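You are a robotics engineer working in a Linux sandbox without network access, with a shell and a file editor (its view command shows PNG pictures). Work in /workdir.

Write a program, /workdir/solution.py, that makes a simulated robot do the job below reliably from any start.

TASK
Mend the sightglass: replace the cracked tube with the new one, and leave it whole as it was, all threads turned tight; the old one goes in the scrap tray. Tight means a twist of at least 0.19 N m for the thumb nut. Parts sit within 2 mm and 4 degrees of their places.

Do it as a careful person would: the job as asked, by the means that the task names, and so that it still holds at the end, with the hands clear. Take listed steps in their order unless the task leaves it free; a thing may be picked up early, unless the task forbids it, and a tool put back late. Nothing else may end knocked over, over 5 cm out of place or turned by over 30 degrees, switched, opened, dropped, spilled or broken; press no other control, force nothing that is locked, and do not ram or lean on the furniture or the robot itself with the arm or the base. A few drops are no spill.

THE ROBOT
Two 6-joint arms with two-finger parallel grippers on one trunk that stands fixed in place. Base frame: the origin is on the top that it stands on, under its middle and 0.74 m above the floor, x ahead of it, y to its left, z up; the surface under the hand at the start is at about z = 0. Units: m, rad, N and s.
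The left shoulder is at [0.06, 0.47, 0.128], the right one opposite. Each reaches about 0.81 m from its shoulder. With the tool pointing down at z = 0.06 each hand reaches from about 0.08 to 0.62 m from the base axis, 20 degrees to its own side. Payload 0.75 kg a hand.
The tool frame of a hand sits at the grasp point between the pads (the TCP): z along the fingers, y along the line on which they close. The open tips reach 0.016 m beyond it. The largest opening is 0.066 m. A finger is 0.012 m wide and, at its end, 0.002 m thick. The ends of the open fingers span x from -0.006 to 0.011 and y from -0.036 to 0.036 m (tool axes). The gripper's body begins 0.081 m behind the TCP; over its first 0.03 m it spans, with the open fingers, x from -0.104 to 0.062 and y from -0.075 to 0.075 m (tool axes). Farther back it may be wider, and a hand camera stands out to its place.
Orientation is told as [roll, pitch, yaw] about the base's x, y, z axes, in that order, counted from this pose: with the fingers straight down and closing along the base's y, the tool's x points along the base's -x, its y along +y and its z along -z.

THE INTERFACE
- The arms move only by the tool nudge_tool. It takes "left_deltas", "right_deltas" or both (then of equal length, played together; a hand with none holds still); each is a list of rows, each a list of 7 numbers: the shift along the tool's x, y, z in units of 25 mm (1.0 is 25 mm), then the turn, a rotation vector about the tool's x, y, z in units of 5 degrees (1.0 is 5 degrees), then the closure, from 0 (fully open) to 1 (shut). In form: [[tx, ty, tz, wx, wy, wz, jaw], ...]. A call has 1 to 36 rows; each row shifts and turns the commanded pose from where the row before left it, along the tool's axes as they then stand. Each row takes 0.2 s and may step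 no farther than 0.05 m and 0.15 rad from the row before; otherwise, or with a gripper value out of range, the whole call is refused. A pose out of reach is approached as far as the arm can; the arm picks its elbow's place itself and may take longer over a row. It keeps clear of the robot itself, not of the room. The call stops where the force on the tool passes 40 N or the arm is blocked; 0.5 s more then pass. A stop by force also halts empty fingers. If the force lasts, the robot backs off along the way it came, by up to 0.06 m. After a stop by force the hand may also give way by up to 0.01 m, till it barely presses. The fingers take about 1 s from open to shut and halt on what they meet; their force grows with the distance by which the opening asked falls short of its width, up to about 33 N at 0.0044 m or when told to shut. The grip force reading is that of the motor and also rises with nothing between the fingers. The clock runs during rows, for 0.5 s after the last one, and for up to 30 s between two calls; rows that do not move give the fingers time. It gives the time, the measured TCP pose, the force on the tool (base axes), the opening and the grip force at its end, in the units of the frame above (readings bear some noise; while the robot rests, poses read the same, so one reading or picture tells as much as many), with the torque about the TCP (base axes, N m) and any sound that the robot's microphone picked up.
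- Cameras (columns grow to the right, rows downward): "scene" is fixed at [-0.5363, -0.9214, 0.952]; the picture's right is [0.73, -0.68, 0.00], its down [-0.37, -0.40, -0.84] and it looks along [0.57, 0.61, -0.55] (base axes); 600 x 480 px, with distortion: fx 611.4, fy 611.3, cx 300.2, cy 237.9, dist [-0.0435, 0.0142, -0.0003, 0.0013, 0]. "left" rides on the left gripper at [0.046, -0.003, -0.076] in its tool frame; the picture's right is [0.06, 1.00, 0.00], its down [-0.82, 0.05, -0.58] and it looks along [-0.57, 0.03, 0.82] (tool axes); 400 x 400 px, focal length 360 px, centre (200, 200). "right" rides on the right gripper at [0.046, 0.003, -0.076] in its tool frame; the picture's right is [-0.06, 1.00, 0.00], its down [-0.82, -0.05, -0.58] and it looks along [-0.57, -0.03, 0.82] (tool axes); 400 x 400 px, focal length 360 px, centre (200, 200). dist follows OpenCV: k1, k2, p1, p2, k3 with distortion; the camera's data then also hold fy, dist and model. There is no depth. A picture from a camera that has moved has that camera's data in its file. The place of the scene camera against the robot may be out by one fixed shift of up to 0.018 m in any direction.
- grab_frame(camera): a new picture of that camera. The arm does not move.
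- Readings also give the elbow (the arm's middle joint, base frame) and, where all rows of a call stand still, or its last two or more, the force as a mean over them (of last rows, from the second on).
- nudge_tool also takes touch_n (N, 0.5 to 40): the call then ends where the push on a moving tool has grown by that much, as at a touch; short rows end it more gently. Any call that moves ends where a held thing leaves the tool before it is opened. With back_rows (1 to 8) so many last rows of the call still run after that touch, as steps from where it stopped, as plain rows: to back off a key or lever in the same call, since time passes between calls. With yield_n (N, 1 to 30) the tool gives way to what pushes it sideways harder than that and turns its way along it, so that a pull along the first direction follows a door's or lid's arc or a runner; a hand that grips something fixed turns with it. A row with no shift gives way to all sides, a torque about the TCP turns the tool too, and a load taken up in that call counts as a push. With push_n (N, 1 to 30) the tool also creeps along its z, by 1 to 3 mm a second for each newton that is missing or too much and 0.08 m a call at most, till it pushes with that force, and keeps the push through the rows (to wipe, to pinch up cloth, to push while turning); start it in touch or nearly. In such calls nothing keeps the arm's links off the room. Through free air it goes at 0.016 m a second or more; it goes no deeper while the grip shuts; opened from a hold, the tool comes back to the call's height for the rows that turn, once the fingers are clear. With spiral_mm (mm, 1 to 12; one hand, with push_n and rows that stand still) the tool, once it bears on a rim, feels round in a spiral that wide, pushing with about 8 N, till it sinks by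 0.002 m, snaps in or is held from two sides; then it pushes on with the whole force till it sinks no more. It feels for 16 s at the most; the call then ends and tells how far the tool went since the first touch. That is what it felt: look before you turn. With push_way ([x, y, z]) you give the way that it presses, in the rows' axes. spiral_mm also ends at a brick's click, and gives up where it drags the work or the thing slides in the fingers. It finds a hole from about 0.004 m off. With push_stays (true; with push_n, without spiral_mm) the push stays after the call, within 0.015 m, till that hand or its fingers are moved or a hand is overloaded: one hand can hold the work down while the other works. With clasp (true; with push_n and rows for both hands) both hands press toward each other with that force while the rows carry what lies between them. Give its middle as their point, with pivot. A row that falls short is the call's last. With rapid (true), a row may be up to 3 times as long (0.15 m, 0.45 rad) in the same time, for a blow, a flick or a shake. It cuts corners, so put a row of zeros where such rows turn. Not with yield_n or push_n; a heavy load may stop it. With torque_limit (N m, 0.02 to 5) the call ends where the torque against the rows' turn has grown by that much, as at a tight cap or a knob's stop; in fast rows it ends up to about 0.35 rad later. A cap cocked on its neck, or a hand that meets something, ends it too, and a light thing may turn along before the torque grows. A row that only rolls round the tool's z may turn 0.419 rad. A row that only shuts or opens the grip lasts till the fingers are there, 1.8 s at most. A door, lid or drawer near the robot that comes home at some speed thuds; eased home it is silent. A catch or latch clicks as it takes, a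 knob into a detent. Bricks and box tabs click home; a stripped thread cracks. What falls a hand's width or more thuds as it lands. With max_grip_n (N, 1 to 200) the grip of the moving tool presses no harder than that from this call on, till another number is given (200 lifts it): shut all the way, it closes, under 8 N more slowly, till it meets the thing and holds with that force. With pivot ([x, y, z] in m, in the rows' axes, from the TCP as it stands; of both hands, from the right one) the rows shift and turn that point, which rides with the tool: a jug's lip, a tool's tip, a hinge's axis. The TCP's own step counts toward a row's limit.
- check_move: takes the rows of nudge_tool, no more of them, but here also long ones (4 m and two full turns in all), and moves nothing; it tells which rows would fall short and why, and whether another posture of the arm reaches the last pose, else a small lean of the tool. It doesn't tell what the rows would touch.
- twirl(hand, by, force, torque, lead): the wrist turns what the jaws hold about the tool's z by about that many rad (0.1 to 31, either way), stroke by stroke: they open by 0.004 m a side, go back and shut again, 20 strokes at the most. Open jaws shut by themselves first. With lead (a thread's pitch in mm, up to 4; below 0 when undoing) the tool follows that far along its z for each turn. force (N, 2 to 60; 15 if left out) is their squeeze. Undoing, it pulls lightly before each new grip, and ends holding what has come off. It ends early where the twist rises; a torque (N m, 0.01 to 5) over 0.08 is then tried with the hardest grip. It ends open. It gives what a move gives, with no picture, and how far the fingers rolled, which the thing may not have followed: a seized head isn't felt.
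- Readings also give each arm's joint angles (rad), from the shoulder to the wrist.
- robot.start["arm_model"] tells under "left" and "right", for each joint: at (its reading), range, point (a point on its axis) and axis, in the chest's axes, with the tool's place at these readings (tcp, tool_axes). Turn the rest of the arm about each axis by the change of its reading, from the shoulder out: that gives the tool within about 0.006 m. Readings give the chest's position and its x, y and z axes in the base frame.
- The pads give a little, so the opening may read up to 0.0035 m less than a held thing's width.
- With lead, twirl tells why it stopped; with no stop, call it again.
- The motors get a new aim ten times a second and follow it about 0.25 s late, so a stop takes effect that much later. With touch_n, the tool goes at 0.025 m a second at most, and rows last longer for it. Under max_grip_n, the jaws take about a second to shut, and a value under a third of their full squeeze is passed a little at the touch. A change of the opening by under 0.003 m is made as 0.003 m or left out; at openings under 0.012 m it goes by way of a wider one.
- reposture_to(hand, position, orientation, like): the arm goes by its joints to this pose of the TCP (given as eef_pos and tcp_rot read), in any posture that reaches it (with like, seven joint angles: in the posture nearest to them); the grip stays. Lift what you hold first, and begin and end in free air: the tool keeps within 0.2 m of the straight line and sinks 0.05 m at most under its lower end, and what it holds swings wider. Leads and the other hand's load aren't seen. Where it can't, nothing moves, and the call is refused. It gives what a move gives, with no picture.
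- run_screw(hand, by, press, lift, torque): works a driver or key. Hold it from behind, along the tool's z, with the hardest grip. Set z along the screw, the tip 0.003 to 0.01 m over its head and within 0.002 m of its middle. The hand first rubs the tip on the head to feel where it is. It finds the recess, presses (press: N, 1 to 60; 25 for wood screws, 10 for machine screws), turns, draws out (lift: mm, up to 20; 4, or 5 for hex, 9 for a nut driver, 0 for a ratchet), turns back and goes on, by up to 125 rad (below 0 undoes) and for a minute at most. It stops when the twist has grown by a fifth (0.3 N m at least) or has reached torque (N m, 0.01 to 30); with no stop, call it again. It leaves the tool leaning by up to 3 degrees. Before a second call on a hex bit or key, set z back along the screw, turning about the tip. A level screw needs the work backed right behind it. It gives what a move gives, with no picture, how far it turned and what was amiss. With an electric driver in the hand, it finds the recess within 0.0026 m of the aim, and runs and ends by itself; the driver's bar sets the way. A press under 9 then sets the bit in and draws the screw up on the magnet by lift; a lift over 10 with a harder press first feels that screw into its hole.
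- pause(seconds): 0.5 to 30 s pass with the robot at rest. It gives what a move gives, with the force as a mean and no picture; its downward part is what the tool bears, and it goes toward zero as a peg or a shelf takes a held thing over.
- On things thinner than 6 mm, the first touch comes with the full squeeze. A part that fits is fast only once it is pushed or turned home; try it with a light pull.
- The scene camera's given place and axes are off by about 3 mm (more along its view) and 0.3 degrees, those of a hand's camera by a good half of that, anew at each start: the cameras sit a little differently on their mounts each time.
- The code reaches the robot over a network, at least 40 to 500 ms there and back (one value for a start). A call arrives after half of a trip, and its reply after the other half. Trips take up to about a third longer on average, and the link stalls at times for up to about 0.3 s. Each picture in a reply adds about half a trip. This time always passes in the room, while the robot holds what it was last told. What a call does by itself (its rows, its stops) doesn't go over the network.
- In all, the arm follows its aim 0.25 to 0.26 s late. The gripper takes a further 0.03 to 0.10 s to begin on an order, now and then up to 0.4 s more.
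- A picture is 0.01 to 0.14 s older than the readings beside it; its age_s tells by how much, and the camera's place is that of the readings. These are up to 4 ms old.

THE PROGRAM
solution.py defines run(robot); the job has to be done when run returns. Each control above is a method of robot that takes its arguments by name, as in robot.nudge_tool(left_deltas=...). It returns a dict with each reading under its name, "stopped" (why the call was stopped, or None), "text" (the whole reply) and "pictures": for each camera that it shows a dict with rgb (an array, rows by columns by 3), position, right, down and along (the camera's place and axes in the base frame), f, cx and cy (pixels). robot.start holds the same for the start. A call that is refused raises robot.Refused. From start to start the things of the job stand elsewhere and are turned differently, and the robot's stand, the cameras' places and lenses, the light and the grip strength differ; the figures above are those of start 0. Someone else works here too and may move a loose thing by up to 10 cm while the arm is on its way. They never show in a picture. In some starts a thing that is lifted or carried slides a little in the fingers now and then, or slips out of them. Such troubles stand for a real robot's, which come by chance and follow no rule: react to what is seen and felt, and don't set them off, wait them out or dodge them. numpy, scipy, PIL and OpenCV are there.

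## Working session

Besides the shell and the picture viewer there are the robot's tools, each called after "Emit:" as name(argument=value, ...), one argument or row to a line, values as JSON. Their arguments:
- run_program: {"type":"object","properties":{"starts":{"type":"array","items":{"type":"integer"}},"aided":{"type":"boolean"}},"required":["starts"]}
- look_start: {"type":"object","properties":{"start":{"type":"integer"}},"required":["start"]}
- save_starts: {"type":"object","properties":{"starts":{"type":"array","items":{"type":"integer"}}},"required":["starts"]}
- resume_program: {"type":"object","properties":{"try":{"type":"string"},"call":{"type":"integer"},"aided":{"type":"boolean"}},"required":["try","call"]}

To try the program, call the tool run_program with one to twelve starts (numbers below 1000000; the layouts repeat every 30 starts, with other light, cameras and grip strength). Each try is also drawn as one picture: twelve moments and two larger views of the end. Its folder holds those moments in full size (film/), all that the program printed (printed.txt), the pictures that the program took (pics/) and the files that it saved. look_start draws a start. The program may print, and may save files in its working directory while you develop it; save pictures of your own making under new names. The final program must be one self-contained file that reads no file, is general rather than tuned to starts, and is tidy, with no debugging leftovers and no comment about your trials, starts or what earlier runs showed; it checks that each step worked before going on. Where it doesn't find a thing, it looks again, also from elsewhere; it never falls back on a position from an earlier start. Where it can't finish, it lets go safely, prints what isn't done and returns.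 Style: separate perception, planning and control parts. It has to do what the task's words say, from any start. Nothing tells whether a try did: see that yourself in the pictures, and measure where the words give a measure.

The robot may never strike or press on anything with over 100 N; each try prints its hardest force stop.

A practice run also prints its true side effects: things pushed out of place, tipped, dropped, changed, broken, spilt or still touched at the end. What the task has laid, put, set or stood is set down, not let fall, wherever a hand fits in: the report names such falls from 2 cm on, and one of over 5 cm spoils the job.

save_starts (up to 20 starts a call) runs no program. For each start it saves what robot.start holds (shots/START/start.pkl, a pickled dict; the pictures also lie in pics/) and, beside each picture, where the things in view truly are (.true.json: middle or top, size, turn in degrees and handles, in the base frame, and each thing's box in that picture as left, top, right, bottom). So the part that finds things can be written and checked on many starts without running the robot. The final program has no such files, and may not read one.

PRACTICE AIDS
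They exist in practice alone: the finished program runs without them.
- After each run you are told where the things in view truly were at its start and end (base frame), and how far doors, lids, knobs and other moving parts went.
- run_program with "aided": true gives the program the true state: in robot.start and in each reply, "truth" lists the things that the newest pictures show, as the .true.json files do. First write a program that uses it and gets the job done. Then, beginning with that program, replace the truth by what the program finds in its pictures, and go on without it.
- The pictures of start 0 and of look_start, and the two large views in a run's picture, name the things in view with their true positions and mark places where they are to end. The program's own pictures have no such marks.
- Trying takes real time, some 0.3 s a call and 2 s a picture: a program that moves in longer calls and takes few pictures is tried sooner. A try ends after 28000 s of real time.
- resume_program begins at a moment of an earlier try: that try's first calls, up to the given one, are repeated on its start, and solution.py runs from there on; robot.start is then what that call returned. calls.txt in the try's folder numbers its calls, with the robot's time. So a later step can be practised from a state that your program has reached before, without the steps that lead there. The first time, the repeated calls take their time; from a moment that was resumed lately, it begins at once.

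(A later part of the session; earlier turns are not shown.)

View /workdir/pics/m0.png

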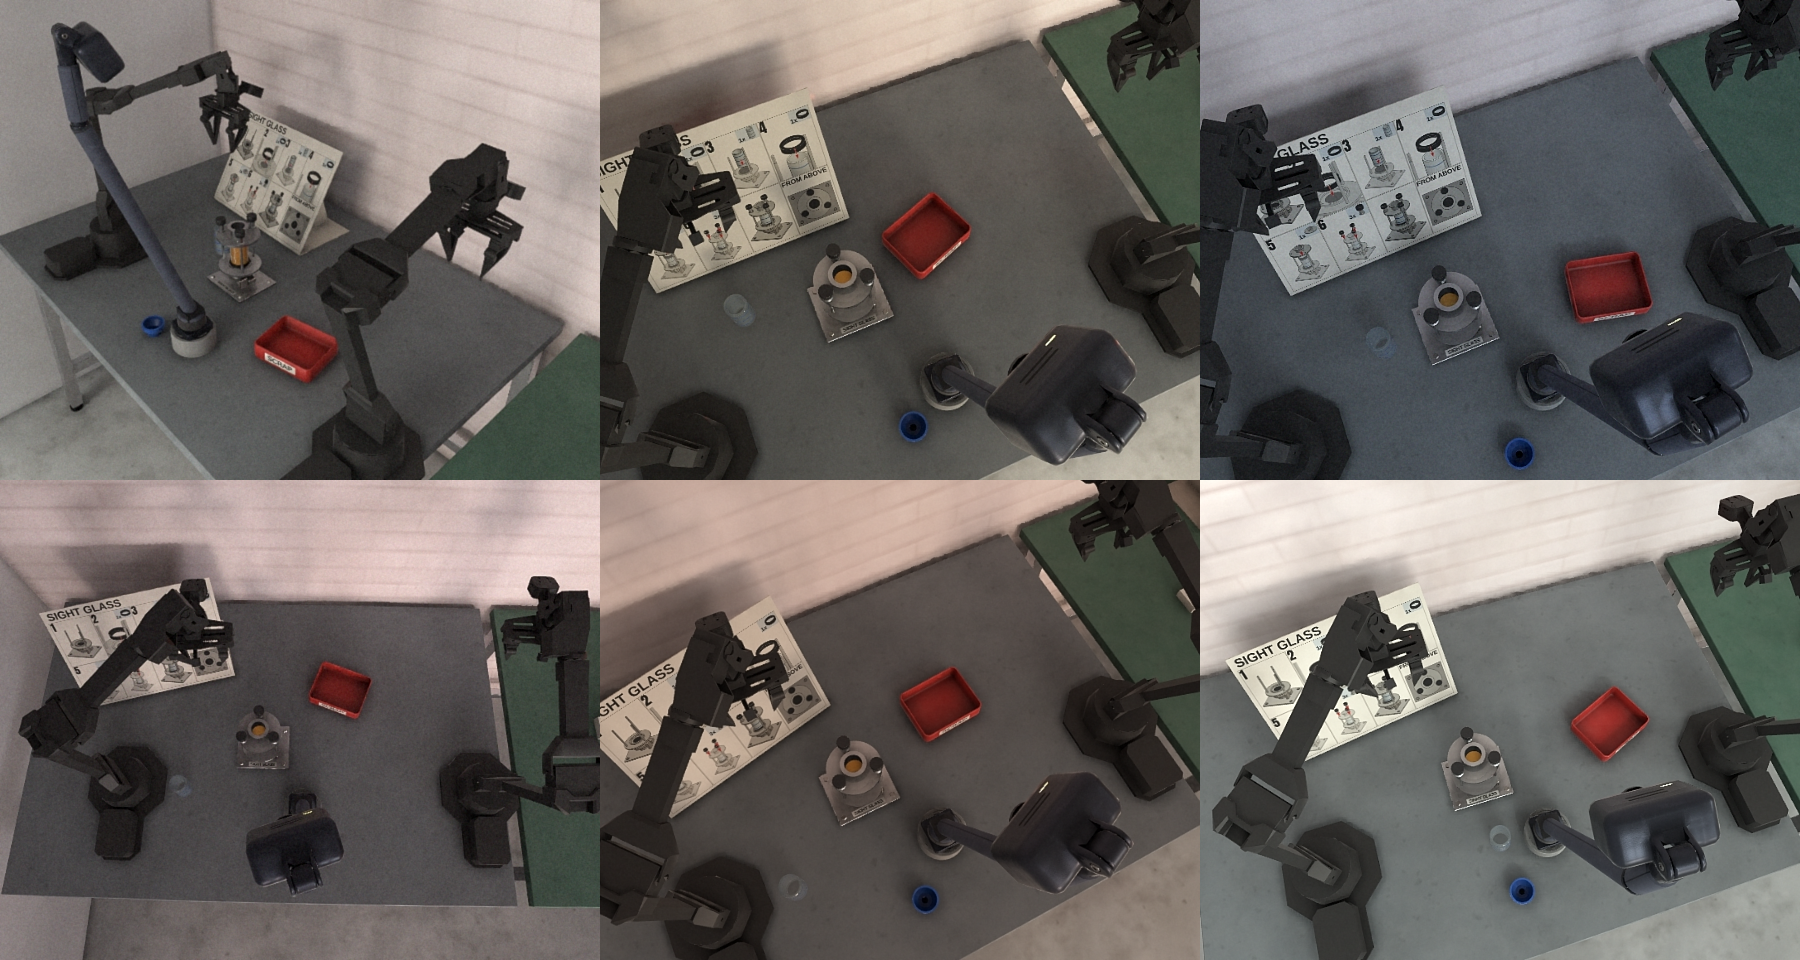

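View /workdir/pics/m12.png

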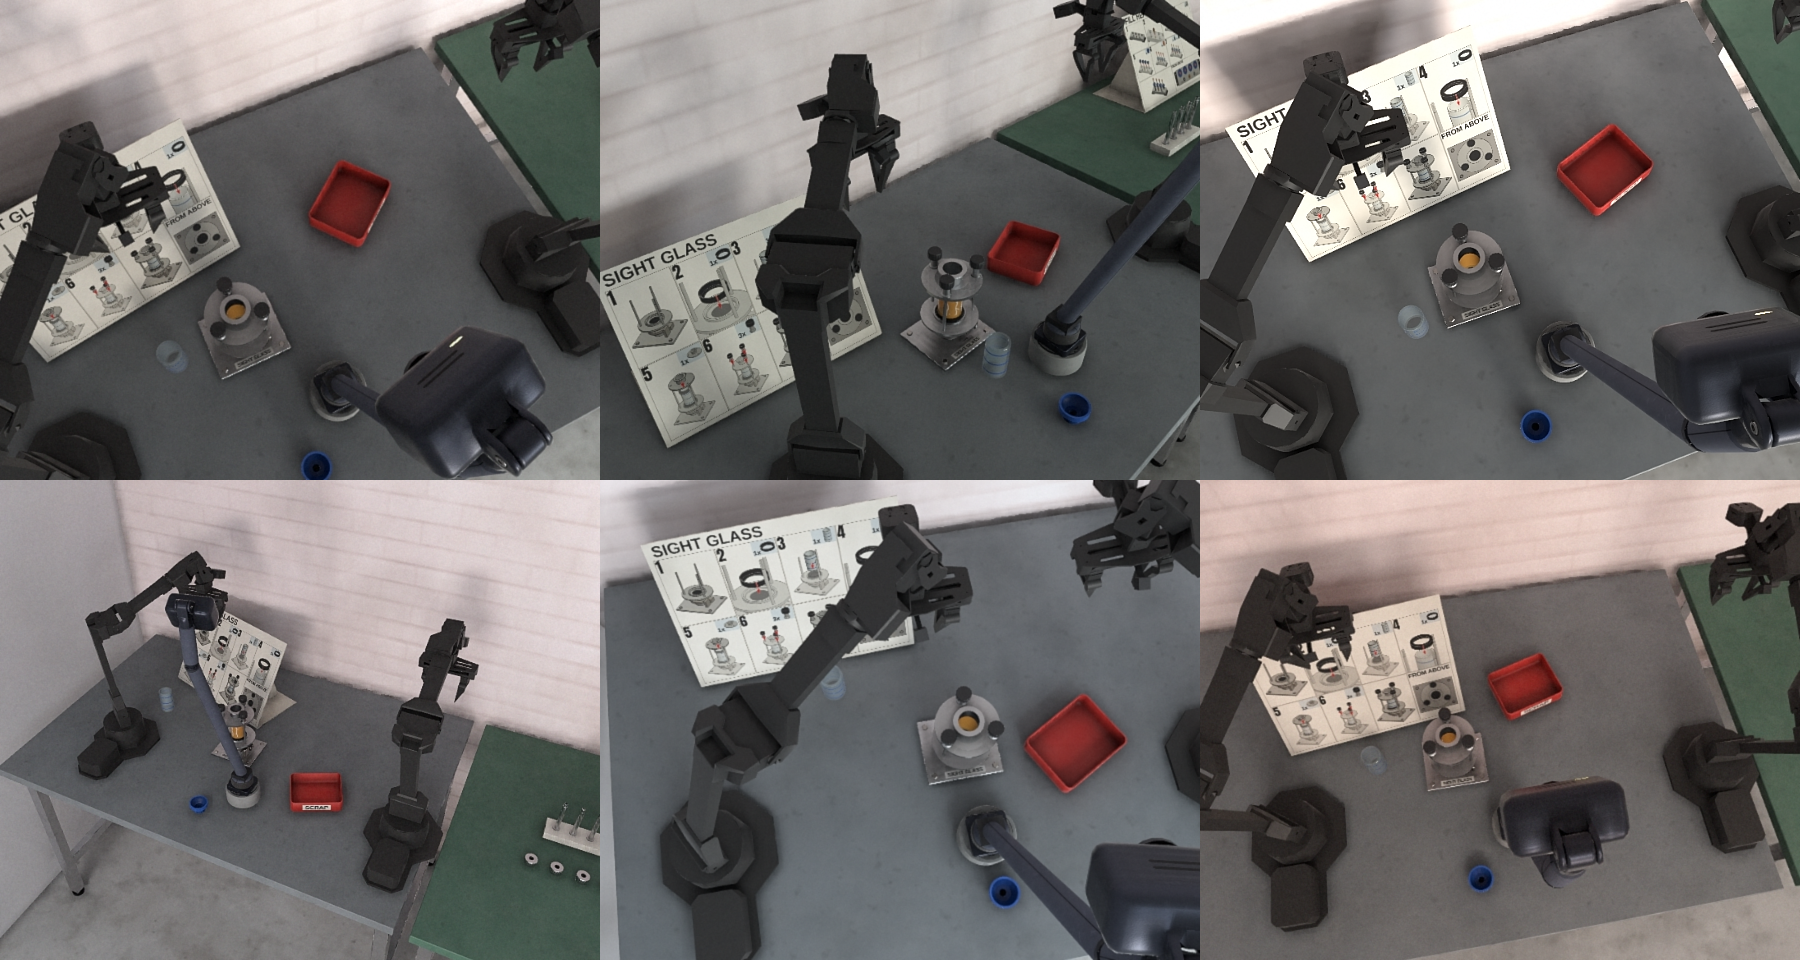

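View /workdir/pics/m18.png

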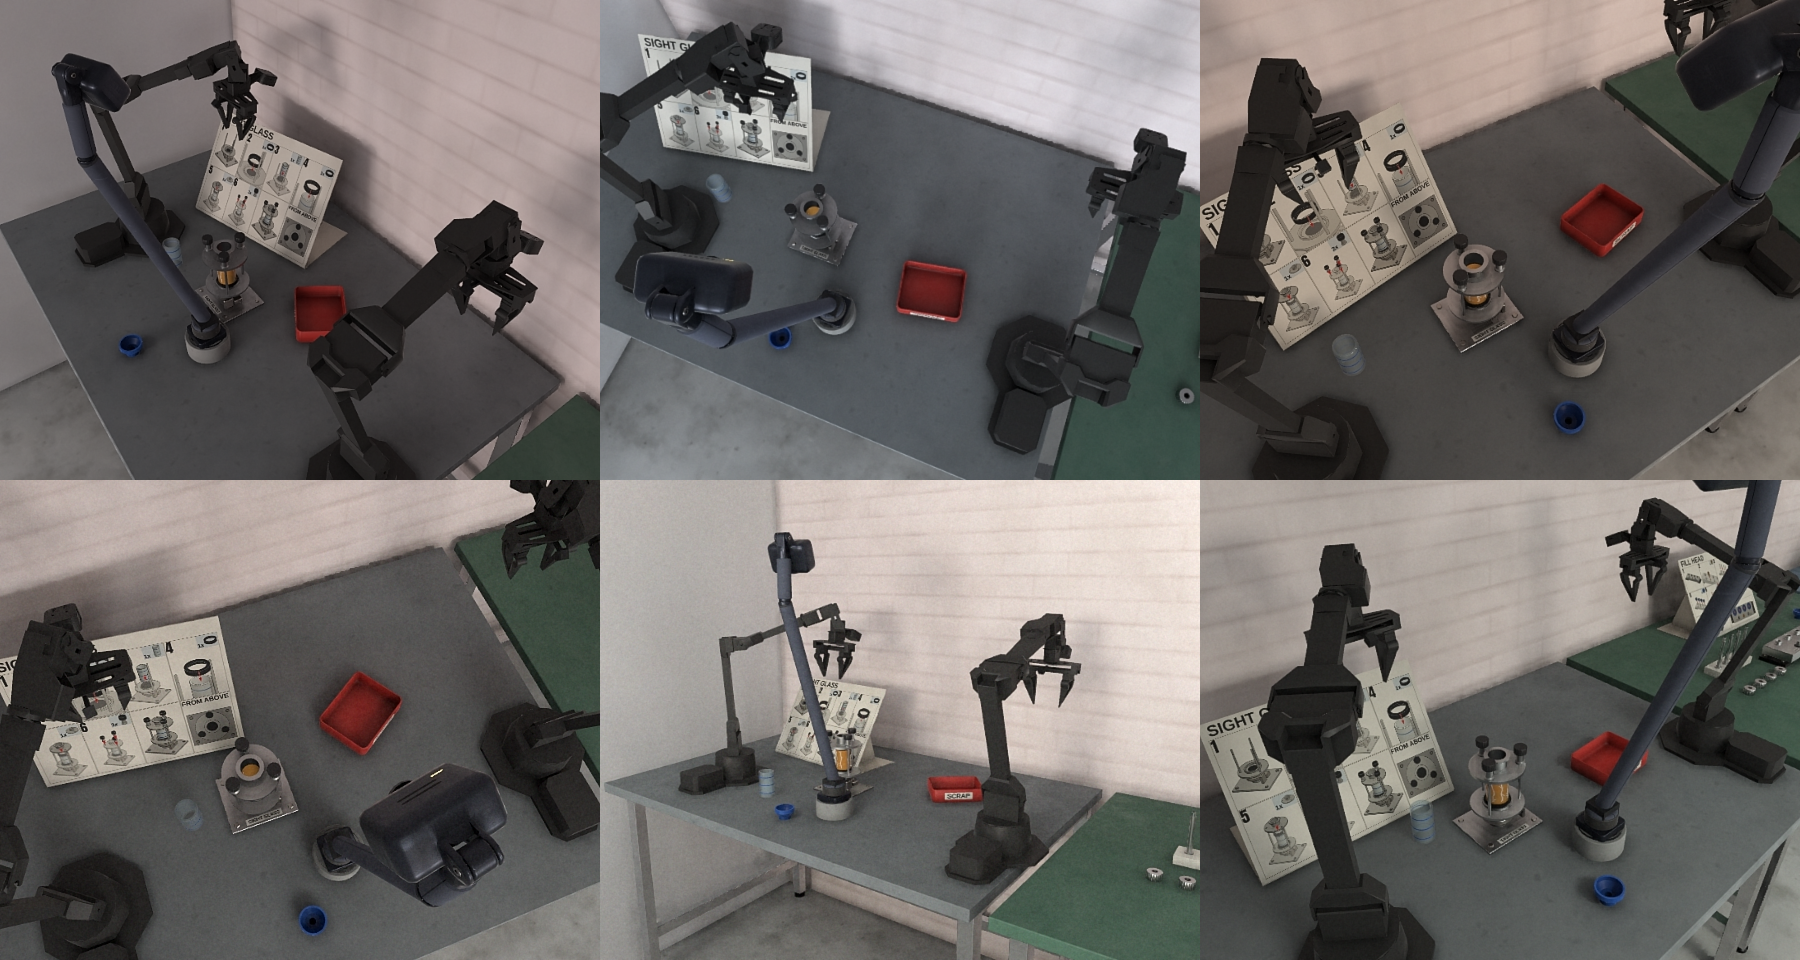

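```bash
cd /workdir; mkdir -p dev; cat > dev/base.py <<'E'
import numpy as np, cv2, pickle, json
from scipy.spatial.transform import Rotation as Rot
R0=np.diag([-1.,1.,-1.])
def rpy2R(r): return Rot.from_euler('xyz',r).as_matrix()@R0
def R2rpy(R): return Rot.from_matrix(R@R0).as_euler('xyz')
def down(yaw=0,pitch=0,roll=0): return Rot.from_euler('z',yaw).as_matrix()@Rot.from_euler('y',pitch).as_matrix()@Rot.from_euler('x',roll).as_matrix()@R0
class Arm:
    def __init__(s,robot,hand):
        s.r=robot; s.h=hand; s.last=robot.start; s.jaw=0.
    @property
    def p(s): return np.array(s.last[s.h+'_eef_pos'])
    @property
    def R(s): return rpy2R(s.last[s.h+'_tcp_rot'])
    def rows(s,p0,R0_,p,R,step=0.03,astep=0.12,jaw=None):
        jaw=s.jaw if jaw is None else jaw
        w=Rot.from_matrix(R0_.T@R).as_rotvec(); d=p-p0
        n=int(max(1,np.ceil(np.linalg.norm(d)/step),np.ceil(np.linalg.norm(w)/astep)))
        out=[];Rc=R0_
        for i in range(n):
            out.append(list(Rc.T@d/n/0.025)+list(w/n/np.radians(5))+[jaw])
            Rc=Rc@Rot.from_rotvec(w/n).as_matrix()
        return [[float(v) for v in r] for r in out]
    def nudge(s,rows,**k):
        s.last=s.r.nudge_tool(**{s.h+'_deltas':rows},**k); return s.last
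    def goto(s,p,R,step=0.03,**k):
        rows=s.rows(s.p,s.R,np.array(p,float),R,step)
        for i in range(0,len(rows),36): s.nudge(rows[i:i+36],**k)
        return s.last
    def show(s,tag=''):
        l=s.last;h=s.h
        print(tag,'t',l['t'],'p',l[h+'_eef_pos'],'r',l[h+'_tcp_rot'],'F',l[h+'_contact_force'],'T',l[h+'_ft_torque'],'w',l[h+'_width'],'g',l[h+'_grasp_force'],'q',l[h+'_joint angles'],'stop',l['stopped'],'pics',list(l.get('pictures',{})))
E
cat > solution.py <<'E'
import sys,os
print(os.getcwd(), os.listdir('.'))
E
cat dev/base.py > solution.py; cat >> solution.py <<'E'
import os
def run(robot):
    print(os.getcwd(), os.listdir('.'), [m for m in dir(robot) if not m.startswith('_')])
    print(robot.start.get('truth'))
    a=Arm(robot,'left')
    a.show()
    a.nudge([[0,0,0,0,0,0,0]]); a.show('zero'); print(a.last['text']); print(a.last.keys())
    a.nudge([[0,0,0,0,0,0,0]]); a.show('zero')
    for i in range(5):
        a.nudge([[0,0.04,0,0,0,0,0]]); a.show('y+1')
    for i in range(5):
        a.nudge([[0,-0.04,0,0,0,0,0]]); a.show('y-1')
    for i in range(5):
        a.nudge([[0,0,-0.04,0,0,0,0]]); a.show('z+1')
    for i in range(5):
        a.nudge([[0,0,0.04,0,0,0,0]]); a.show('z-1')
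    def shot(p,R):
        a.goto(p,R); a.show('goto %s %s'%(p,np.round(R2rpy(R),3)))
        r=robot.grab_frame(camera='left'); print(r.get('truth'))
    shot([0.3,0.38,0.27],down(0,-0.3))
    shot([0.3,0.22,0.27],down(0,-0.3))
    shot([0.16,0.11,0.30],down(0))
    shot([0.20,0.11,0.22],down(0))
    shot([0.20,0.19,0.25],down(-1.2))
    shot([0.20,0.20,0.15],down(-1.57,-0.5))
    shot([0.22,0.19,0.13],down(-1.57,-0.7))
E
```

```text
(no output)
```

Emit:
run_program(
  starts=[0],
  aided=true,
)

```text
start 0: the program ran to its end; ended at 31 s after 36 calls; force stops 0; side effects: none; picture: runs/004_start0/film.png
truly, at the start (base frame, m): rubber seal middle [0.22, 0.11, 0.063], turned -90.0 degrees; new tube middle [0.271, 0.253, 0.038], turned 127.0 degrees; top flange middle [0.22, 0.11, 0.152], turned -90.0 degrees; thumb nut middle [0.264, 0.11, 0.164], turned -90.0 degrees; thumb nut middle [0.198, 0.148, 0.164], turned -90.0 degrees; thumb nut middle [0.198, 0.072, 0.164], turned -90.0 degrees; cracked tube middle [0.22, 0.11, 0.099], turned -90.0 degrees; scrap tray top [0.143, -0.185, 0.004], turned -78.0 degrees; leaflet middle [0.513, 0.299, 0.133], turned -92.0 degrees
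truly, at the end (base frame, m): rubber seal middle [0.22, 0.11, 0.063], turned -90.0 degrees; new tube middle [0.271, 0.253, 0.038], turned 127.0 degrees; rubber seal middle [0.22, 0.11, 0.134], turned -90.0 degrees; top flange middle [0.22, 0.11, 0.152], turned -90.0 degrees; thumb nut middle [0.264, 0.11, 0.164], turned -90.0 degrees; thumb nut middle [0.198, 0.148, 0.164], turned -90.0 degrees; thumb nut middle [0.198, 0.072, 0.164], turned -90.0 degrees; cracked tube middle [0.22, 0.11, 0.099], turned -90.0 degrees; scrap tray top [0.143, -0.185, 0.004], turned -78.0 degrees; leaflet middle [0.513, 0.299, 0.133], turned -92.0 degrees; can bell middle [-0.05, 0.09, 0.015], turned -77.0 degrees; scrap tray middle [0.143, -0.185, 0.02], turned -78.0 degrees
 'cracked tube', 'centre': [0.22, 0.11, 0.099], 'size': [0.044, 0.044, 0.076], 'yaw': -90.0, 'tilt': 0, 'foot_top_z': [0.061, 0.137]}, {'name': 'scrap tray', 'top': [0.143, -0.185, 0.004], 'size': [0.144, 0.114], 'yaw': -78.0}, {'name': 'can bell', 'centre': [-0.05, 0.09, 0.015], 'size': [0.052, 0.052, 0.03], 'yaw': -77.0, 'tilt': 0, 'foot_top_z': [0.0, 0.03]}, {'name': 'leaflet', 'centre': [0.513, 0.299, 0.133], 'size': [0.42, 0.193, 0.265], 'yaw': -92.0, 'tilt': 0, 'foot_top_z': [0.0, 0.265]}, {'name': 'scrap tray', 'centre': [0.143, -0.185, 0.02], 'size': [0.15, 0.12, 0.04], 'yaw': -78.0, 'tilt': 0, 'foot_top_z': [0.0, 0.04]}]
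goto [0.22, 0.19, 0.13] [-0.   -0.7  -1.57] t 30.8 p [0.2187, 0.1906, 0.1385] r [0.03, -0.724, -1.599] F [0.6, -0.1, 4.6] T [0.07, 0.16, -0.14] w 0.0661 g 0.0 q [0.754, -0.358, 0.0, 2.421, 0.822, 0.707, -1.377] stop None pics []
[{'name': 'rubber seal', 'centre': [0.22, 0.11, 0.063], 'size': [0.05, 0.05, 0.011], 'yaw': -90.0, 'tilt': 0, 'foot_top_z': [0.058, 0.069]}, {'name': 'new tube', 'centre': [0.271, 0.253, 0.038], 'size': [0.044, 0.044, 0.076], 'yaw': 127.0, 'tilt': 0, 'foot_top_z': [0.0, 0.076]}, {'name': 'rubber seal', 'centre': [0.22, 0.11, 0.134], 'size': [0.05, 0.05, 0.011], 'yaw': -90.0, 'tilt': 180, 'foot_top_z': [0.129, 0.14]}, {'name': 'top flange', 'centre': [0.22, 0.11, 0.152], 'size': [0.104, 0.104, 0.033], 'yaw': -90.0, 'tilt': 0, 'foot_top_z': [0.136, 0.169]}, {'name': 'thumb nut', 'centre': [0.264, 0.11, 0.164], 'size': [0.026, 0.026, 0.036], 'yaw': -90.0, 'tilt': 0, 'foot_top_z': [0.146, 0.182]}, {'name': 'thumb nut', 'centre': [0.198, 0.148, 0.164], 'size': [0.026, 0.026, 0.036], 'yaw': -90.0, 'tilt': 0, 'foot_top_z': [0.146, 0.182]}, {'name': 'thumb nut', 'centre': [0.198, 0.072, 0.164], 'size': [0.026, 0.026, 0.036], 'yaw': -90.0, 'tilt': 0, 'foot_top_z': [0.146, 0.182]}, {'name': 'cracked tube', 'centre': [0.22, 0.11, 0.099], 'size': [0.044, 0.044, 0.076], 'yaw': -90.0, 'tilt': 0, 'foot_top_z': [0.061, 0.137]}, {'name': 'scrap tray', 'top': [0.143, -0.185, 0.004], 'size': [0.144, 0.114], 'yaw': -78.0}, {'name': 'leaflet', 'centre': [0.513, 0.299, 0.133], 'size': [0.42, 0.193, 0.265], 'yaw': -92.0, 'tilt': 0, 'foot_top_z': [0.0, 0.265]}, {'name': 'can bell', 'centre': [-0.05, 0.09, 0.015], 'size': [0.052, 0.052, 0.03], 'yaw': -77.0, 'tilt': 0, 'foot_top_z': [0.0, 0.03]}, {'name': 'scrap tray', 'centre': [0.143, -0.185, 0.02], 'size': [0.15, 0.12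, 0.04], 'yaw': -78.0, 'tilt': 0, 'foot_top_z': [0.0, 0.04]}]
```

```bash
cd /workdir/runs/004_start0; ls . pics film; grep -v "^\[{" printed.txt | cut -c1-400; cat calls.txt | head -8 | cut -c1-300; cat > /workdir/dev/mont.py <<'E'
import sys
from PIL import Image
def mont(files,out,cols=3,scale=1.5):
    ims=[Image.open(f).convert('RGB') for f in files]
    ims=[i.resize((int(i.width*scale),int(i.height*scale)),Image.BICUBIC) for i in ims]
    w=max(i.width for i in ims);h=max(i.height for i in ims)
    W=Image.new('RGB',(w*min(cols,len(ims)),h*((len(ims)+cols-1)//cols)))
    for k,i in enumerate(ims): W.paste(i,((k%cols)*w,(k//cols)*h))
    W.save(out)
if __name__=='__main__':
    mont(sys.argv[4:],sys.argv[1],int(sys.argv[2]),float(sys.argv[3]))
E
python3 /workdir/dev/mont.py /workdir/pics/a.png 3 1.5 $(ls pics/*left.png | tail -7)
```

```text
.:
calls.txt
film
film.png
pics
printed.txt
solution.py

film:
00_0s.png
01_6s.png
02_6s.png
03_11s.png
04_11s.png
05_17s.png
06_17s.png
07_23s.png
08_23s.png
09_30s.png
10_30s.png
11_31s.png

pics:
000_left.json
000_left.png
000_right.json
000_right.png
000_scene.json
000_scene.png
027_left.json
027_left.png
029_left.json
029_left.png
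032_left.json
032_left.png
034_left.json
034_left.png
036_left.json
036_left.png
039_left.json
039_left.png
041_left.json
041_left.png
/workdir/runs/004_start0 ['.link', 'solution.py', 'printed.txt', 'pics'] ['Refused', 'start']
 t 0.0 p [0.2775, 0.2199, 0.3337] r [0.005, 0.007, -0.002] F [0.1, 0.3, -0.1] T [-0.03, 0.02, 0.0] w 0.0661 g 0.1 q [0.853, -0.026, 0.0, 1.243, 0.002, 1.934, 0.852] stop None pics ['scene', 'right', 'left']
zero t 0.8 p [0.2775, 0.2199, 0.3337] r [0.005, 0.007, -0.002] F [2.3, -2.3, 3.2] T [0.02, 0.13, -0.06] w 0.0661 g 0.0 q [0.853, -0.026, 0.0, 1.244, 0.002, 1.934, 0.852] stop None pics []
t: 0.8
left_eef_pos: [0.2775, 0.2199, 0.3337]
left_tcp_rot: [0.005, 0.007, -0.002]
left_contact_force: [2.3, -2.3, 3.2]
left_mean force: [1.66, -1.21, 2.24]
left_ft_torque: [0.02, 0.13, -0.06]
left_width: 0.0661
left_grasp_force: 0.0
left_joint angles: [0.853, -0.026, 0.0, 1.244, 0.002, 1.934, 0.852]
left_elbow: [0.0941, 0.431, 0.429]
right_eef_pos: [0.3006, -0.4698, 0.3263]
right_tcp_rot: [-0.002, 0.007, 0.003]
right_contact_force: [0.0, 0.0, 1.2]
right_mean force: [0.05, -0.27, 0.34]
right_ft_torque: [-0.01, 0.06, 0.05]
right_width: 0.0661
right_grasp_force: 0.1
right_joint angles: [0.002, -0.335, 0.0, 1.583, -0.002, 1.901, -0.002]
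right_elbow: [0.017, -0.4701, 0.431]
left joints allow a turn about the tool's z of: [3.84, -2.094]
chest position: [-0.0001, -0.0002, 0.1282]
chest axes: [[1.0, 0.0, 0.0], [0.0, 1.0, 0.0], [0.0, 0.0, 1.0]]
dict_keys(['stopped', 'text', 't', 'left_eef_pos', 'left_tcp_rot', 'left_contact_force', 'left_mean force', 'left_ft_torque', 'left_width', 'left_grasp_force', 'left_joint angles', 'left_elbow', 'right_eef_pos', 'right_tcp_rot', 'right_contact_force', 'right_mean force', 'right_ft_torque', 'right_width', 'right_grasp_force', 'right_joint angles', 'right_elbow', "left joints allow a turn about the 
zero t 1.6 p [0.2775, 0.2199, 0.3336] r [0.005, 0.007, -0.002] F [2.0, -1.8, 2.0] T [0.07, 0.09, 0.0] w 0.0661 g 0.0 q [0.853, -0.026, 0.0, 1.244, 0.002, 1.934, 0.852] stop None pics []
y+1 t 2.4 p [0.2774, 0.2199, 0.3336] r [0.005, 0.007, -0.002] F [1.5, -1.9, 3.5] T [0.08, 0.1, 0.0] w 0.0661 g 0.1 q [0.853, -0.026, 0.0, 1.244, 0.002, 1.934, 0.852] stop None pics []
y+1 t 3.2 p [0.2776, 0.2203, 0.3332] r [0.007, 0.007, -0.004] F [4.1, -5.3, 7.9] T [0.1, 0.15, 0.02] w 0.0661 g 0.1 q [0.853, -0.026, 0.0, 1.246, 0.002, 1.934, 0.85] stop None pics []
y+1 t 4.0 p [0.2778, 0.2206, 0.3326] r [0.007, 0.009, -0.004] F [4.4, -7.0, 6.9] T [-0.03, 0.08, 0.02] w 0.0661 g 0.1 q [0.852, -0.026, 0.0, 1.246, 0.002, 1.932, 0.85] stop None pics []
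y+1 t 4.8 p [0.2778, 0.2211, 0.332] r [0.009, 0.01, -0.004] F [5.4, -6.7, 6.8] T [0.05, 0.13, -0.01] w 0.0661 g 0.2 q [0.852, -0.026, 0.0, 1.25, 0.002, 1.932, 0.848] stop None pics []
y+1 t 5.6 p [0.2789, 0.2218, 0.3322] r [0.009, 0.01, -0.004] F [5.0, -7.1, 6.1] T [0.01, 0.05, 0.01] w 0.0661 g 0.1 q [0.846, -0.026, 0.0, 1.25, 0.002, 1.932, 0.843] stop None pics []
y-1 t 6.4 p [0.2789, 0.2219, 0.3321] r [0.01, 0.01, -0.002] F [4.9, -5.8, 5.4] T [0.02, 0.06, 0.0] w 0.0661 g 0.1 q [0.846, -0.026, 0.0, 1.25, 0.002, 1.932, 0.843] stop None pics []
y-1 t 7.2 p [0.2789, 0.222, 0.3321] r [0.01, 0.01, -0.002] F [3.5, -2.5, 1.9] T [0.01, 0.03, -0.05] w 0.0661 g 0.0 q [0.846, -0.028, 0.0, 1.251, 0.002, 1.932, 0.843] stop None pics []
y-1 t 8.0 p [0.278, 0.2217, 0.3318] r [0.01, 0.01, -0.004] F [-0.2, 1.2, -1.4] T [-0.06, 0.05, -0.03] w 0.0661 g 0.1 q [0.848, -0.028, 0.0, 1.251, 0.002, 1.932, 0.845] stop None pics []
y-1 t 8.7 p [0.2775, 0.2213, 0.3319] r [0.009, 0.01, -0.005] F [-0.4, 0.2, -2.0] T [-0.07, 0.05, -0.05] w 0.0661 g 0.1 q [0.85, -0.028, 0.0, 1.25, 0.002, 1.932, 0.846] stop None pics []
y-1 t 9.5 p [0.2773, 0.2209, 0.3321] r [0.009, 0.009, -0.005] F [-2.5, 3.4, -6.8] T [-0.13, -0.03, -0.03] w 0.0661 g 0.0 q [0.852, -0.028, 0.0, 1.25, 0.002, 1.932, 0.848] stop None pics []
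z+1 t 10.4 p [0.2774, 0.2208, 0.3323] r [0.009, 0.009, -0.005] F [-1.7, 4.2, -4.8] T [-0.04, -0.02, -0.05] w 0.0661 g 0.1 q [0.852, -0.028, 0.0, 1.25, 0.002, 1.932, 0.848] stop None pics []
z+1 t 11.2 p [0.2776, 0.2207, 0.3335] r [0.007, 0.007, -0.005] F [-4.1, 5.9, -9.0] T [-0.25, -0.15, -0.02] w 0.0661 g 0.2 q [0.853, -0.028, 0.0, 1.244, 0.002, 1.934, 0.848] stop None pics []
z+1 t 12.1 p [0.2775, 0.2209, 0.3354] r [0.005, 0.005, -0.005] F [-5.0, 5.6, -8.4] T [-0.24, -0.17, -0.03] w 0.0661 g 0.1 q [0.853, -0.028, 0.0, 1.239, 0.002, 1.939, 0.848] stop None pics []
z+1 t 12.8 p [0.2771, 0.2208, 0.3363] r [0.005, 0.005, -0.005] F [-4.6, 6.8, -9.0] T [-0.21, -0.12, -0.02] w 0.0661 g 0.1 q [0.853, -0.028, 0.0, 1.236, 0.002, 1.941, 0.848] stop None pics []
z+1 t 13.6 p [0.2768, 0.2213, 0.3373] r [0.005, 0.005, -0.005] F [-5.0, 7.2, -9.6] T [-0.23, -0.19, -0.04] w 0.0661 g 0.1 q [0.853, -0.028, 0.0, 1.232, 0.002, 1.944, 0.848] stop None pics []
z-1 t 14.4 p [0.2769, 0.2213, 0.3375] r [0.005, 0.005, -0.005] F [-4.6, 5.8, -8.5] T [-0.23, -0.13, -0.03] w 0.0661 g 0.1 q [0.853, -0.026, 0.0, 1.23, 0.002, 1.944, 0.848] stop None pics []
z-1 t 15.2 p [0.2766, 0.221, 0.3376] r [0.003, 0.005, -0.004] F [-2.0, 2.5, -2.0] T [0.07, 0.13, -0.04] w 0.0661 g 0.1 q [0.853, -0.026, 0.0, 1.23, 0.002, 1.944, 0.85] stop None pics []
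z-1 t 16.0 p [0.277, 0.2206, 0.3377] r [0.003, 0.003, -0.004] F [4.0, -3.2, 6.8] T [0.2, 0.22, -0.03] w 0.0661 g 0.0 q [0.853, -0.026, 0.0, 1.23, 0.002, 1.943, 0.85] stop None pics []
z-1 t 16.8 p [0.2773, 0.2205, 0.3365] r [0.003, 0.003, -0.005] F [3.6, -3.4, 7.0] T [0.18, 0.23, -0.05] w 0.0661 g 0.1 q [0.853, -0.026, 0.0, 1.234, 0.002, 1.939, 0.85] stop None pics []
z-1 t 17.6 p [0.2772, 0.2205, 0.3363] r [0.003, 0.003, -0.005] F [2.9, -3.7, 5.4] T [0.21, 0.21, -0.05] w 0.0661 g 0.0 q [0.853, -0.026, 0.0, 1.234, 0.002, 1.939, 0.85] stop None pics []
goto [0.3, 0.38, 0.27] [ 0.  -0.3  0. ] t 19.4 p [0.3008, 0.3772, 0.2676] r [-0.002, -0.285, 0.007] F [6.0, -4.4, 5.2] T [0.01, 0.2, 0.06] w 0.0661 g 0.0 q [0.466, -0.496, 0.0, 1.937, -0.127, 1.447, 0.471] stop None pics []
goto [0.3, 0.22, 0.27] [ 0.  -0.3  0. ] t 21.3 p [0.2963, 0.225, 0.2688] r [0.0, -0.311, -0.003] F [-4.8, 6.9, -6.5] T [-0.22, -0.05, -0.11] w 0.0661 g 0.1 q [0.949, -0.19, 0.0, 1.677, -0.251, 1.471, 0.946] stop None pics []
goto [0.16, 0.11, 0.3] [0. 0. 0.] t 23.4 p [0.1624, 0.1108, 0.3012] r [0.004, -0.014, -0.004] F [-2.9, 9.4, -8.1] T [-0.21, -0.12, -0.04] w 0.0661 g 0.0 q [1.3, 0.082, 0.0, 1.223, -0.014, 1.836, 1.292] stop None pics []
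goto [0.2, 0.11, 0.22] [0. 0. 0.] t 24.8 p [0.1973, 0.1073, 0.226] r [-0.007, 0.002, 0.003] F [1.0, -1.5, 5.2] T [0.23, 0.04, 0.02] w 0.0661 g 0.0 q [1.208, 0.091, 0.0, 1.466, 0.005, 1.58, 1.211] stop None pics []
goto [0.2, 0.19, 0.25] [ 0.   0.  -1.2] t 27.7 p [0.2025, 0.1844, 0.2385] r [-0.005, 0.017, -1.195] F [3.4, -10.3, 2.3] T [-0.23, -0.08, -0.01] w 0.0661 g 0.1 q [1.105, -0.12, 0.0, 1.676, 0.003, 1.607, -0.091] stop None pics []
goto [0.2, 0.2, 0.15] [ 0.   -0.5  -1.57] t 29.6 p [0.1992, 0.2029, 0.1516] r [-0.005, -0.489, -1.578] F [5.8, -6.4, 2.0] T [0.24, 0.1, -0.09] w 0.0661 g 0.0 q [0.89, -0.393, 0.0, 2.302, 0.398, 0.887, -0.89] stop None pics []
goto [0.22, 0.19, 0.13] [-0.   -0.7  -1.57] t 30.8 p [0.2187, 0.1906, 0.1385] r [0.03, -0.724, -1.599] F [0.6, -0.1, 4.6] T [0.07, 0.16, -0.14] w 0.0661 g 0.0 q [0.754, -0.358, 0.0, 2.421, 0.822, 0.707, -1.377] stop None pics []
1 0.8 s nudge_tool
2 1.6 s nudge_tool
3 2.4 s nudge_tool
4 3.2 s nudge_tool
5 4.0 s nudge_tool
6 4.8 s nudge_tool
7 5.6 s nudge_tool
8 6.4 s nudge_tool
```

View /workdir/pics/a.png

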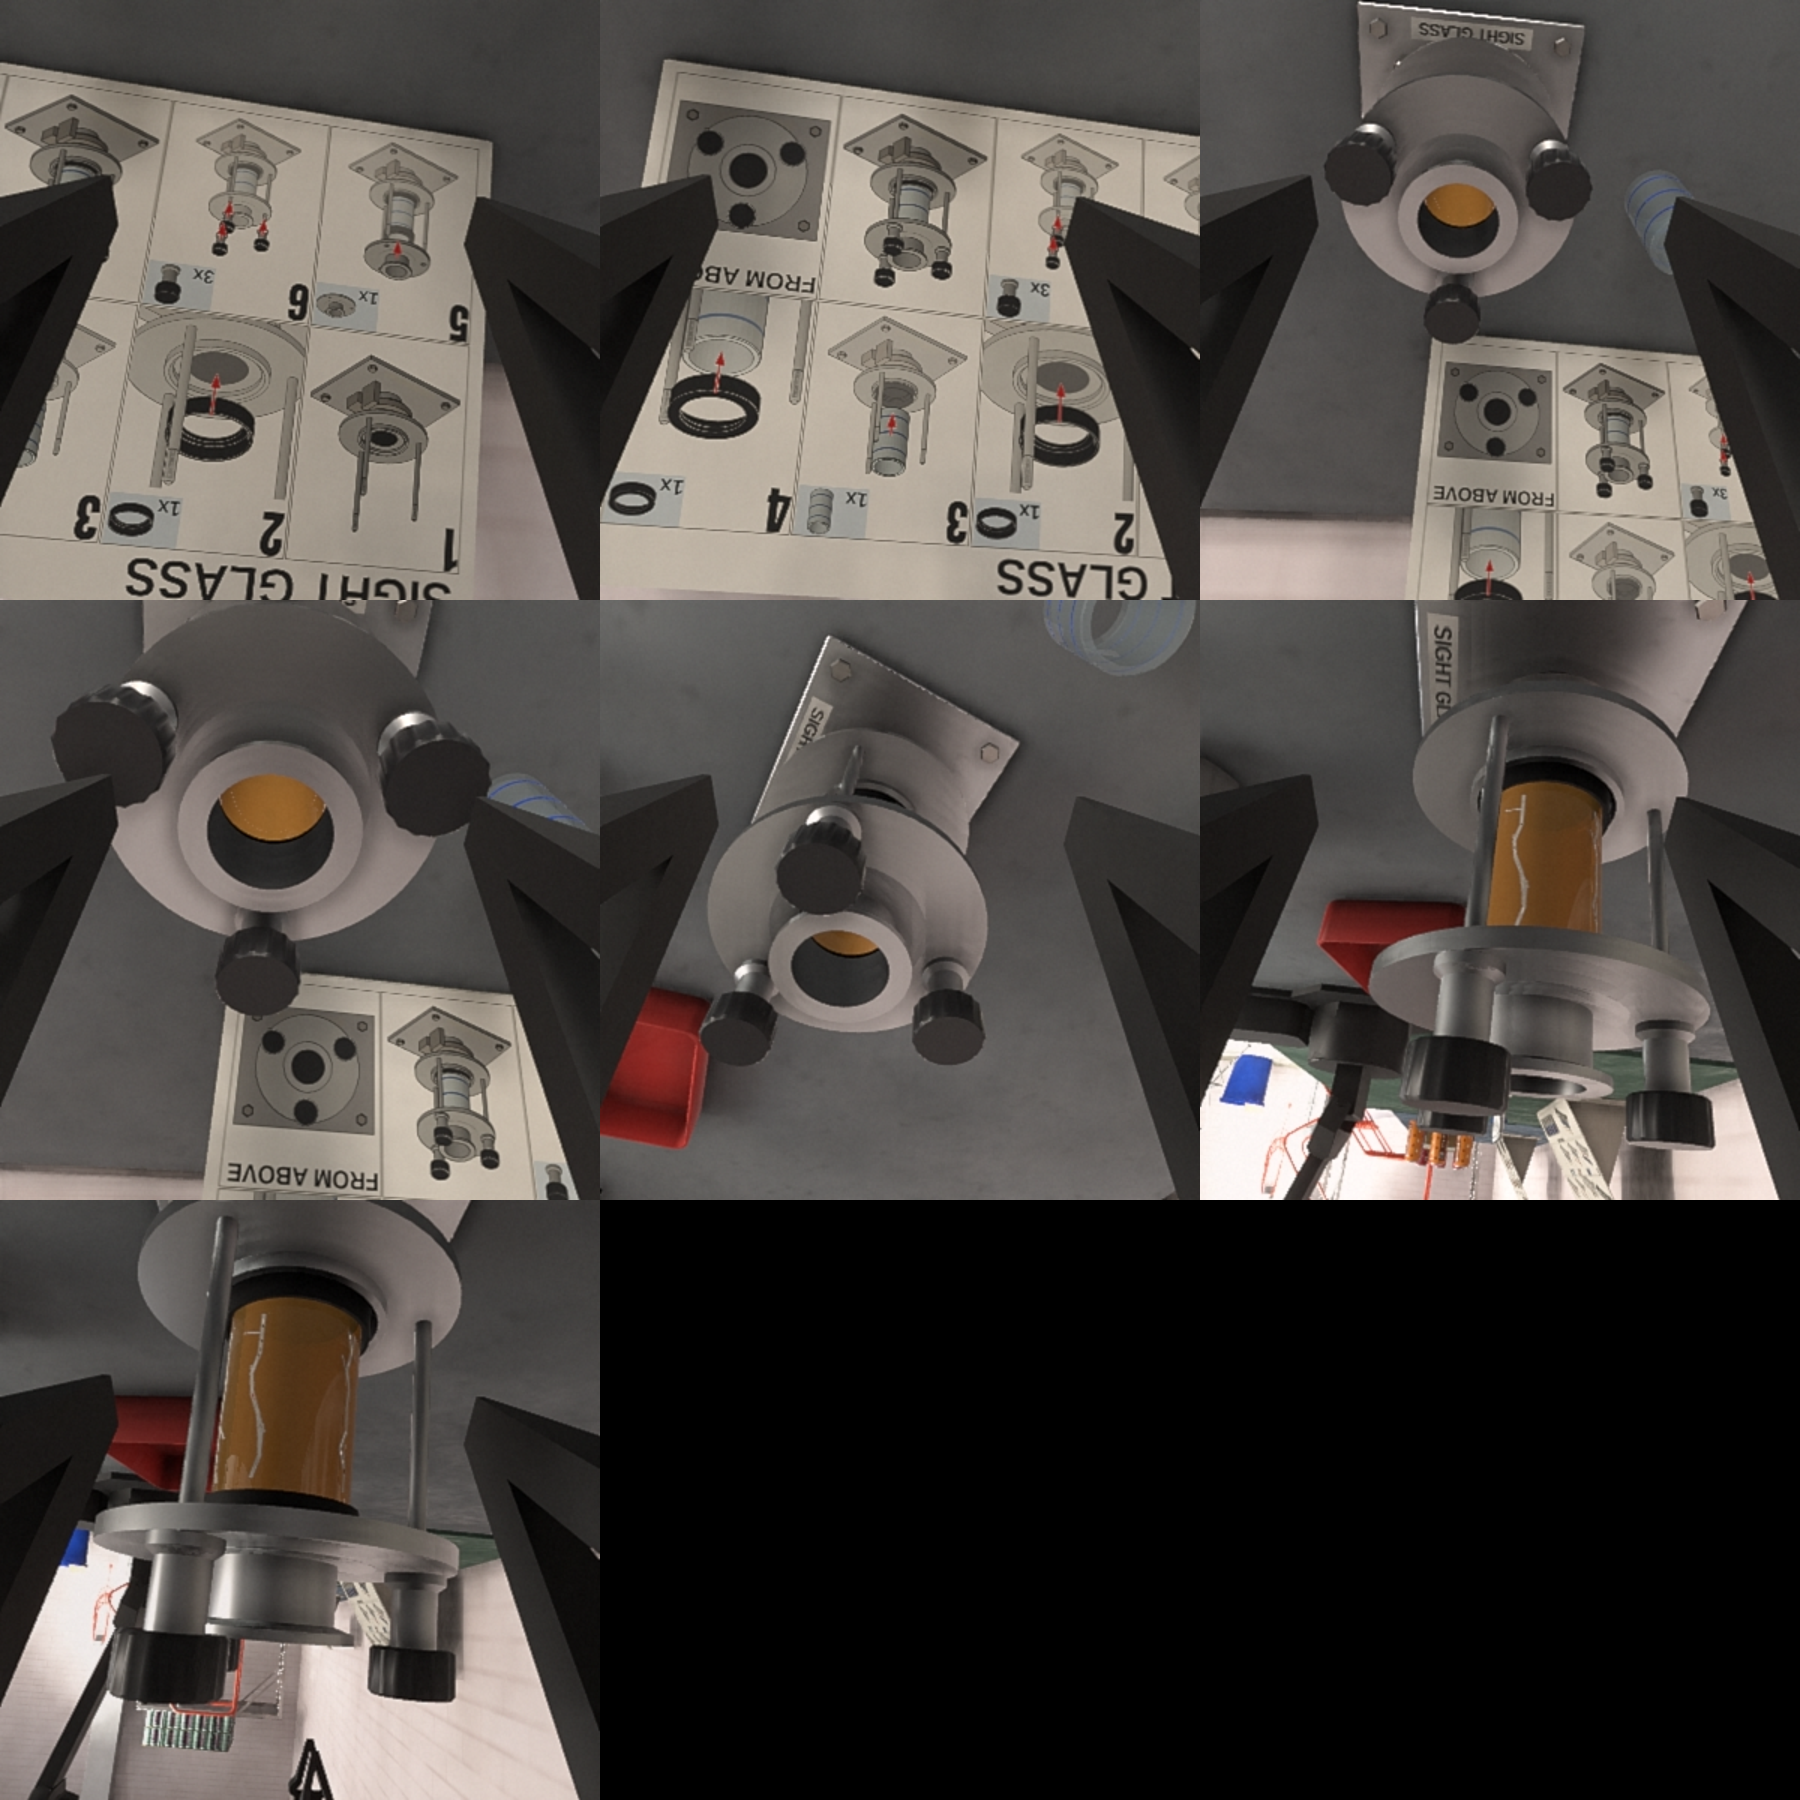

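```bash
cd /workdir; cat > dev/t1.py <<'E'
from base import *
np.set_printoptions(precision=4,suppress=True,linewidth=200)
for s in range(30):
    st=pickle.load(open(f'/workdir/shots/{s}/start.pkl','rb'))
    o=[]
    for h in ('left','right'):
        c=st['pictures'][h]; R=rpy2R(st[h+'_tcp_rot']); p=np.array(st[h+'_eef_pos'])
        o+= [R.T@(c['position']-p),R.T@c['along'],c['f'],c['rgb'].shape[0],'dist' in c]
    print(s,*o)
E
cd dev; python3 t1.py; python3 - <<'E'
import pickle,numpy as np
from PIL import Image
W=Image.new('RGB',(1600,1200))
for i,s in enumerate(range(1,13)):
    W.paste(Image.fromarray(pickle.load(open(f'/workdir/shots/{s}/start.pkl','rb'))['pictures']['left']['rgb']),((i%4)*400,(i//4)*400))
W.save('/workdir/pics/a.png')
E
```

```text
0 [ 0.0468 -0.0022 -0.0759] [-0.5742  0.0337  0.8181] 360.3 400 False [ 0.0463  0.0032 -0.0756] [-0.5746 -0.0344  0.8177] 360.3 400 False
1 [ 0.0472 -0.0031 -0.0761] [-0.5749  0.0365  0.8174] 360.3 400 False [ 0.0466  0.0026 -0.0756] [-0.5745 -0.0332  0.8178] 360.3 400 False
2 [ 0.0467 -0.0023 -0.0761] [-0.573   0.0335  0.8189] 360.3 400 False [ 0.0467  0.003  -0.0756] [-0.5743 -0.0355  0.8179] 360.3 400 False
3 [ 0.0471 -0.0034 -0.0761] [-0.5743  0.0349  0.8179] 360.3 400 False [ 0.0469  0.0029 -0.0751] [-0.5753 -0.0344  0.8172] 360.3 400 False
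4 [ 0.0459 -0.0022 -0.0762] [-0.5743  0.0345  0.818 ] 360.3 400 False [ 0.0462  0.0027 -0.0755] [-0.5745 -0.0329  0.8178] 360.3 400 False
5 [ 0.0466 -0.003  -0.076 ] [-0.5732  0.033   0.8187] 360.3 400 False [ 0.0467  0.0029 -0.0757] [-0.5737 -0.0349  0.8183] 360.3 400 False
6 [ 0.0461 -0.0025 -0.0761] [-0.5745  0.0344  0.8178] 360.3 400 False [ 0.046   0.0028 -0.0753] [-0.5743 -0.0351  0.8178] 360.3 400 False
7 [ 0.0464 -0.0033 -0.0763] [-0.5744  0.035   0.8179] 360.3 400 False [ 0.0468  0.0023 -0.0755] [-0.5752 -0.0336  0.8174] 360.3 400 False
8 [ 0.0471 -0.003  -0.0762] [-0.5752  0.0343  0.8174] 360.3 400 False [ 0.047   0.003  -0.0755] [-0.5739 -0.0353  0.8181] 360.3 400 False
9 [ 0.0471 -0.0023 -0.0761] [-0.5733  0.0348  0.8186] 360.3 400 False [ 0.0465  0.0032 -0.0756] [-0.574  -0.0338  0.8181] 360.3 400 False
10 [ 0.0459 -0.0037 -0.0762] [-0.5737  0.036   0.8183] 360.3 400 False [ 0.0467  0.0025 -0.0755] [-0.5735 -0.034   0.8184] 360.3 400 False
11 [ 0.0457 -0.0032 -0.0763] [-0.5741  0.0335  0.818 ] 360.3 400 False [ 0.0463  0.0022 -0.0756] [-0.5743 -0.0342  0.818 ] 360.3 400 False
12 [ 0.0462 -0.0025 -0.076 ] [-0.5729  0.0341  0.8188] 360.3 400 False [ 0.0461  0.0028 -0.0754] [-0.5737 -0.0358  0.8183] 360.3 400 False
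13 [ 0.0463 -0.0022 -0.0759] [-0.5749  0.0331  0.8177] 360.3 400 False [ 0.0457  0.0031 -0.0757] [-0.5746 -0.0346  0.8177] 360.3 400 False
14 [ 0.0471 -0.0024 -0.0761] [-0.5732  0.0351  0.8187] 360.3 400 False [ 0.0464  0.003  -0.0758] [-0.5723 -0.0344  0.8192] 360.3 400 False
15 [ 0.0468 -0.0022 -0.0761] [-0.5747  0.035   0.8176] 360.3 400 False [ 0.0463  0.0032 -0.0759] [-0.575  -0.0355  0.8175] 360.3 400 False
16 [ 0.0467 -0.0026 -0.076 ] [-0.5734  0.0343  0.8186] 360.3 400 False [ 0.0469  0.0031 -0.0756] [-0.573  -0.0343  0.8188] 360.3 400 False
17 [ 0.0467 -0.003  -0.0761] [-0.574   0.0337  0.8182] 360.3 400 False [ 0.0472  0.0024 -0.0757] [-0.5743 -0.0357  0.8179] 360.3 400 False
18 [ 0.0463 -0.0021 -0.0761] [-0.5745  0.0351  0.8176] 360.3 400 False [ 0.0463  0.0028 -0.0757] [-0.575  -0.0338  0.8174] 360.3 400 False
19 [ 0.047  -0.0027 -0.0761] [-0.5721  0.0351  0.8195] 360.3 400 False [ 0.0462  0.0031 -0.0757] [-0.5733 -0.0353  0.8184] 360.3 400 False
20 [ 0.0469 -0.0021 -0.076 ] [-0.573   0.0358  0.8188] 360.3 400 False [ 0.0462  0.0032 -0.0756] [-0.5729 -0.0325  0.819 ] 360.3 400 False
21 [ 0.0458 -0.0024 -0.0762] [-0.5726  0.0338  0.8192] 360.3 400 False [ 0.0459  0.0029 -0.0754] [-0.5734 -0.0344  0.8186] 360.3 400 False
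22 [ 0.0463 -0.0031 -0.0759] [-0.5746  0.0356  0.8177] 360.3 400 False [ 0.0465  0.0023 -0.0758] [-0.5744 -0.032   0.818 ] 360.3 400 False
23 [ 0.0461 -0.0023 -0.0759] [-0.573   0.0348  0.8188] 360.3 400 False [ 0.046   0.0028 -0.0757] [-0.5735 -0.0333  0.8185] 360.3 400 False
24 [ 0.0459 -0.0034 -0.0761] [-0.5739  0.0333  0.8182] 360.3 400 False [ 0.0465  0.0023 -0.0754] [-0.5744 -0.0366  0.8177] 360.3 400 False
25 [ 0.0465 -0.004  -0.076 ] [-0.5739  0.0357  0.8181] 360.3 400 False [ 0.0469  0.0028 -0.0754] [-0.5731 -0.0341  0.8187] 360.3 400 False
26 [ 0.0466 -0.0034 -0.0758] [-0.5735  0.0348  0.8185] 360.3 400 False [ 0.0468  0.0028 -0.0752] [-0.5744 -0.0335  0.8179] 360.3 400 False
27 [ 0.0471 -0.0031 -0.0759] [-0.5743  0.0341  0.818 ] 360.3 400 False [ 0.0468  0.0029 -0.0752] [-0.5736 -0.0357  0.8183] 360.3 400 False
28 [ 0.0462 -0.0022 -0.0759] [-0.5727  0.0351  0.8191] 360.3 400 False [ 0.0461  0.0027 -0.0756] [-0.5731 -0.033   0.8188] 360.3 400 False
29 [ 0.0459 -0.0031 -0.0761] [-0.5744  0.034   0.8178] 360.3 400 False [ 0.0462  0.0025 -0.0755] [-0.5754 -0.0351  0.8171] 360.3 400 False
```

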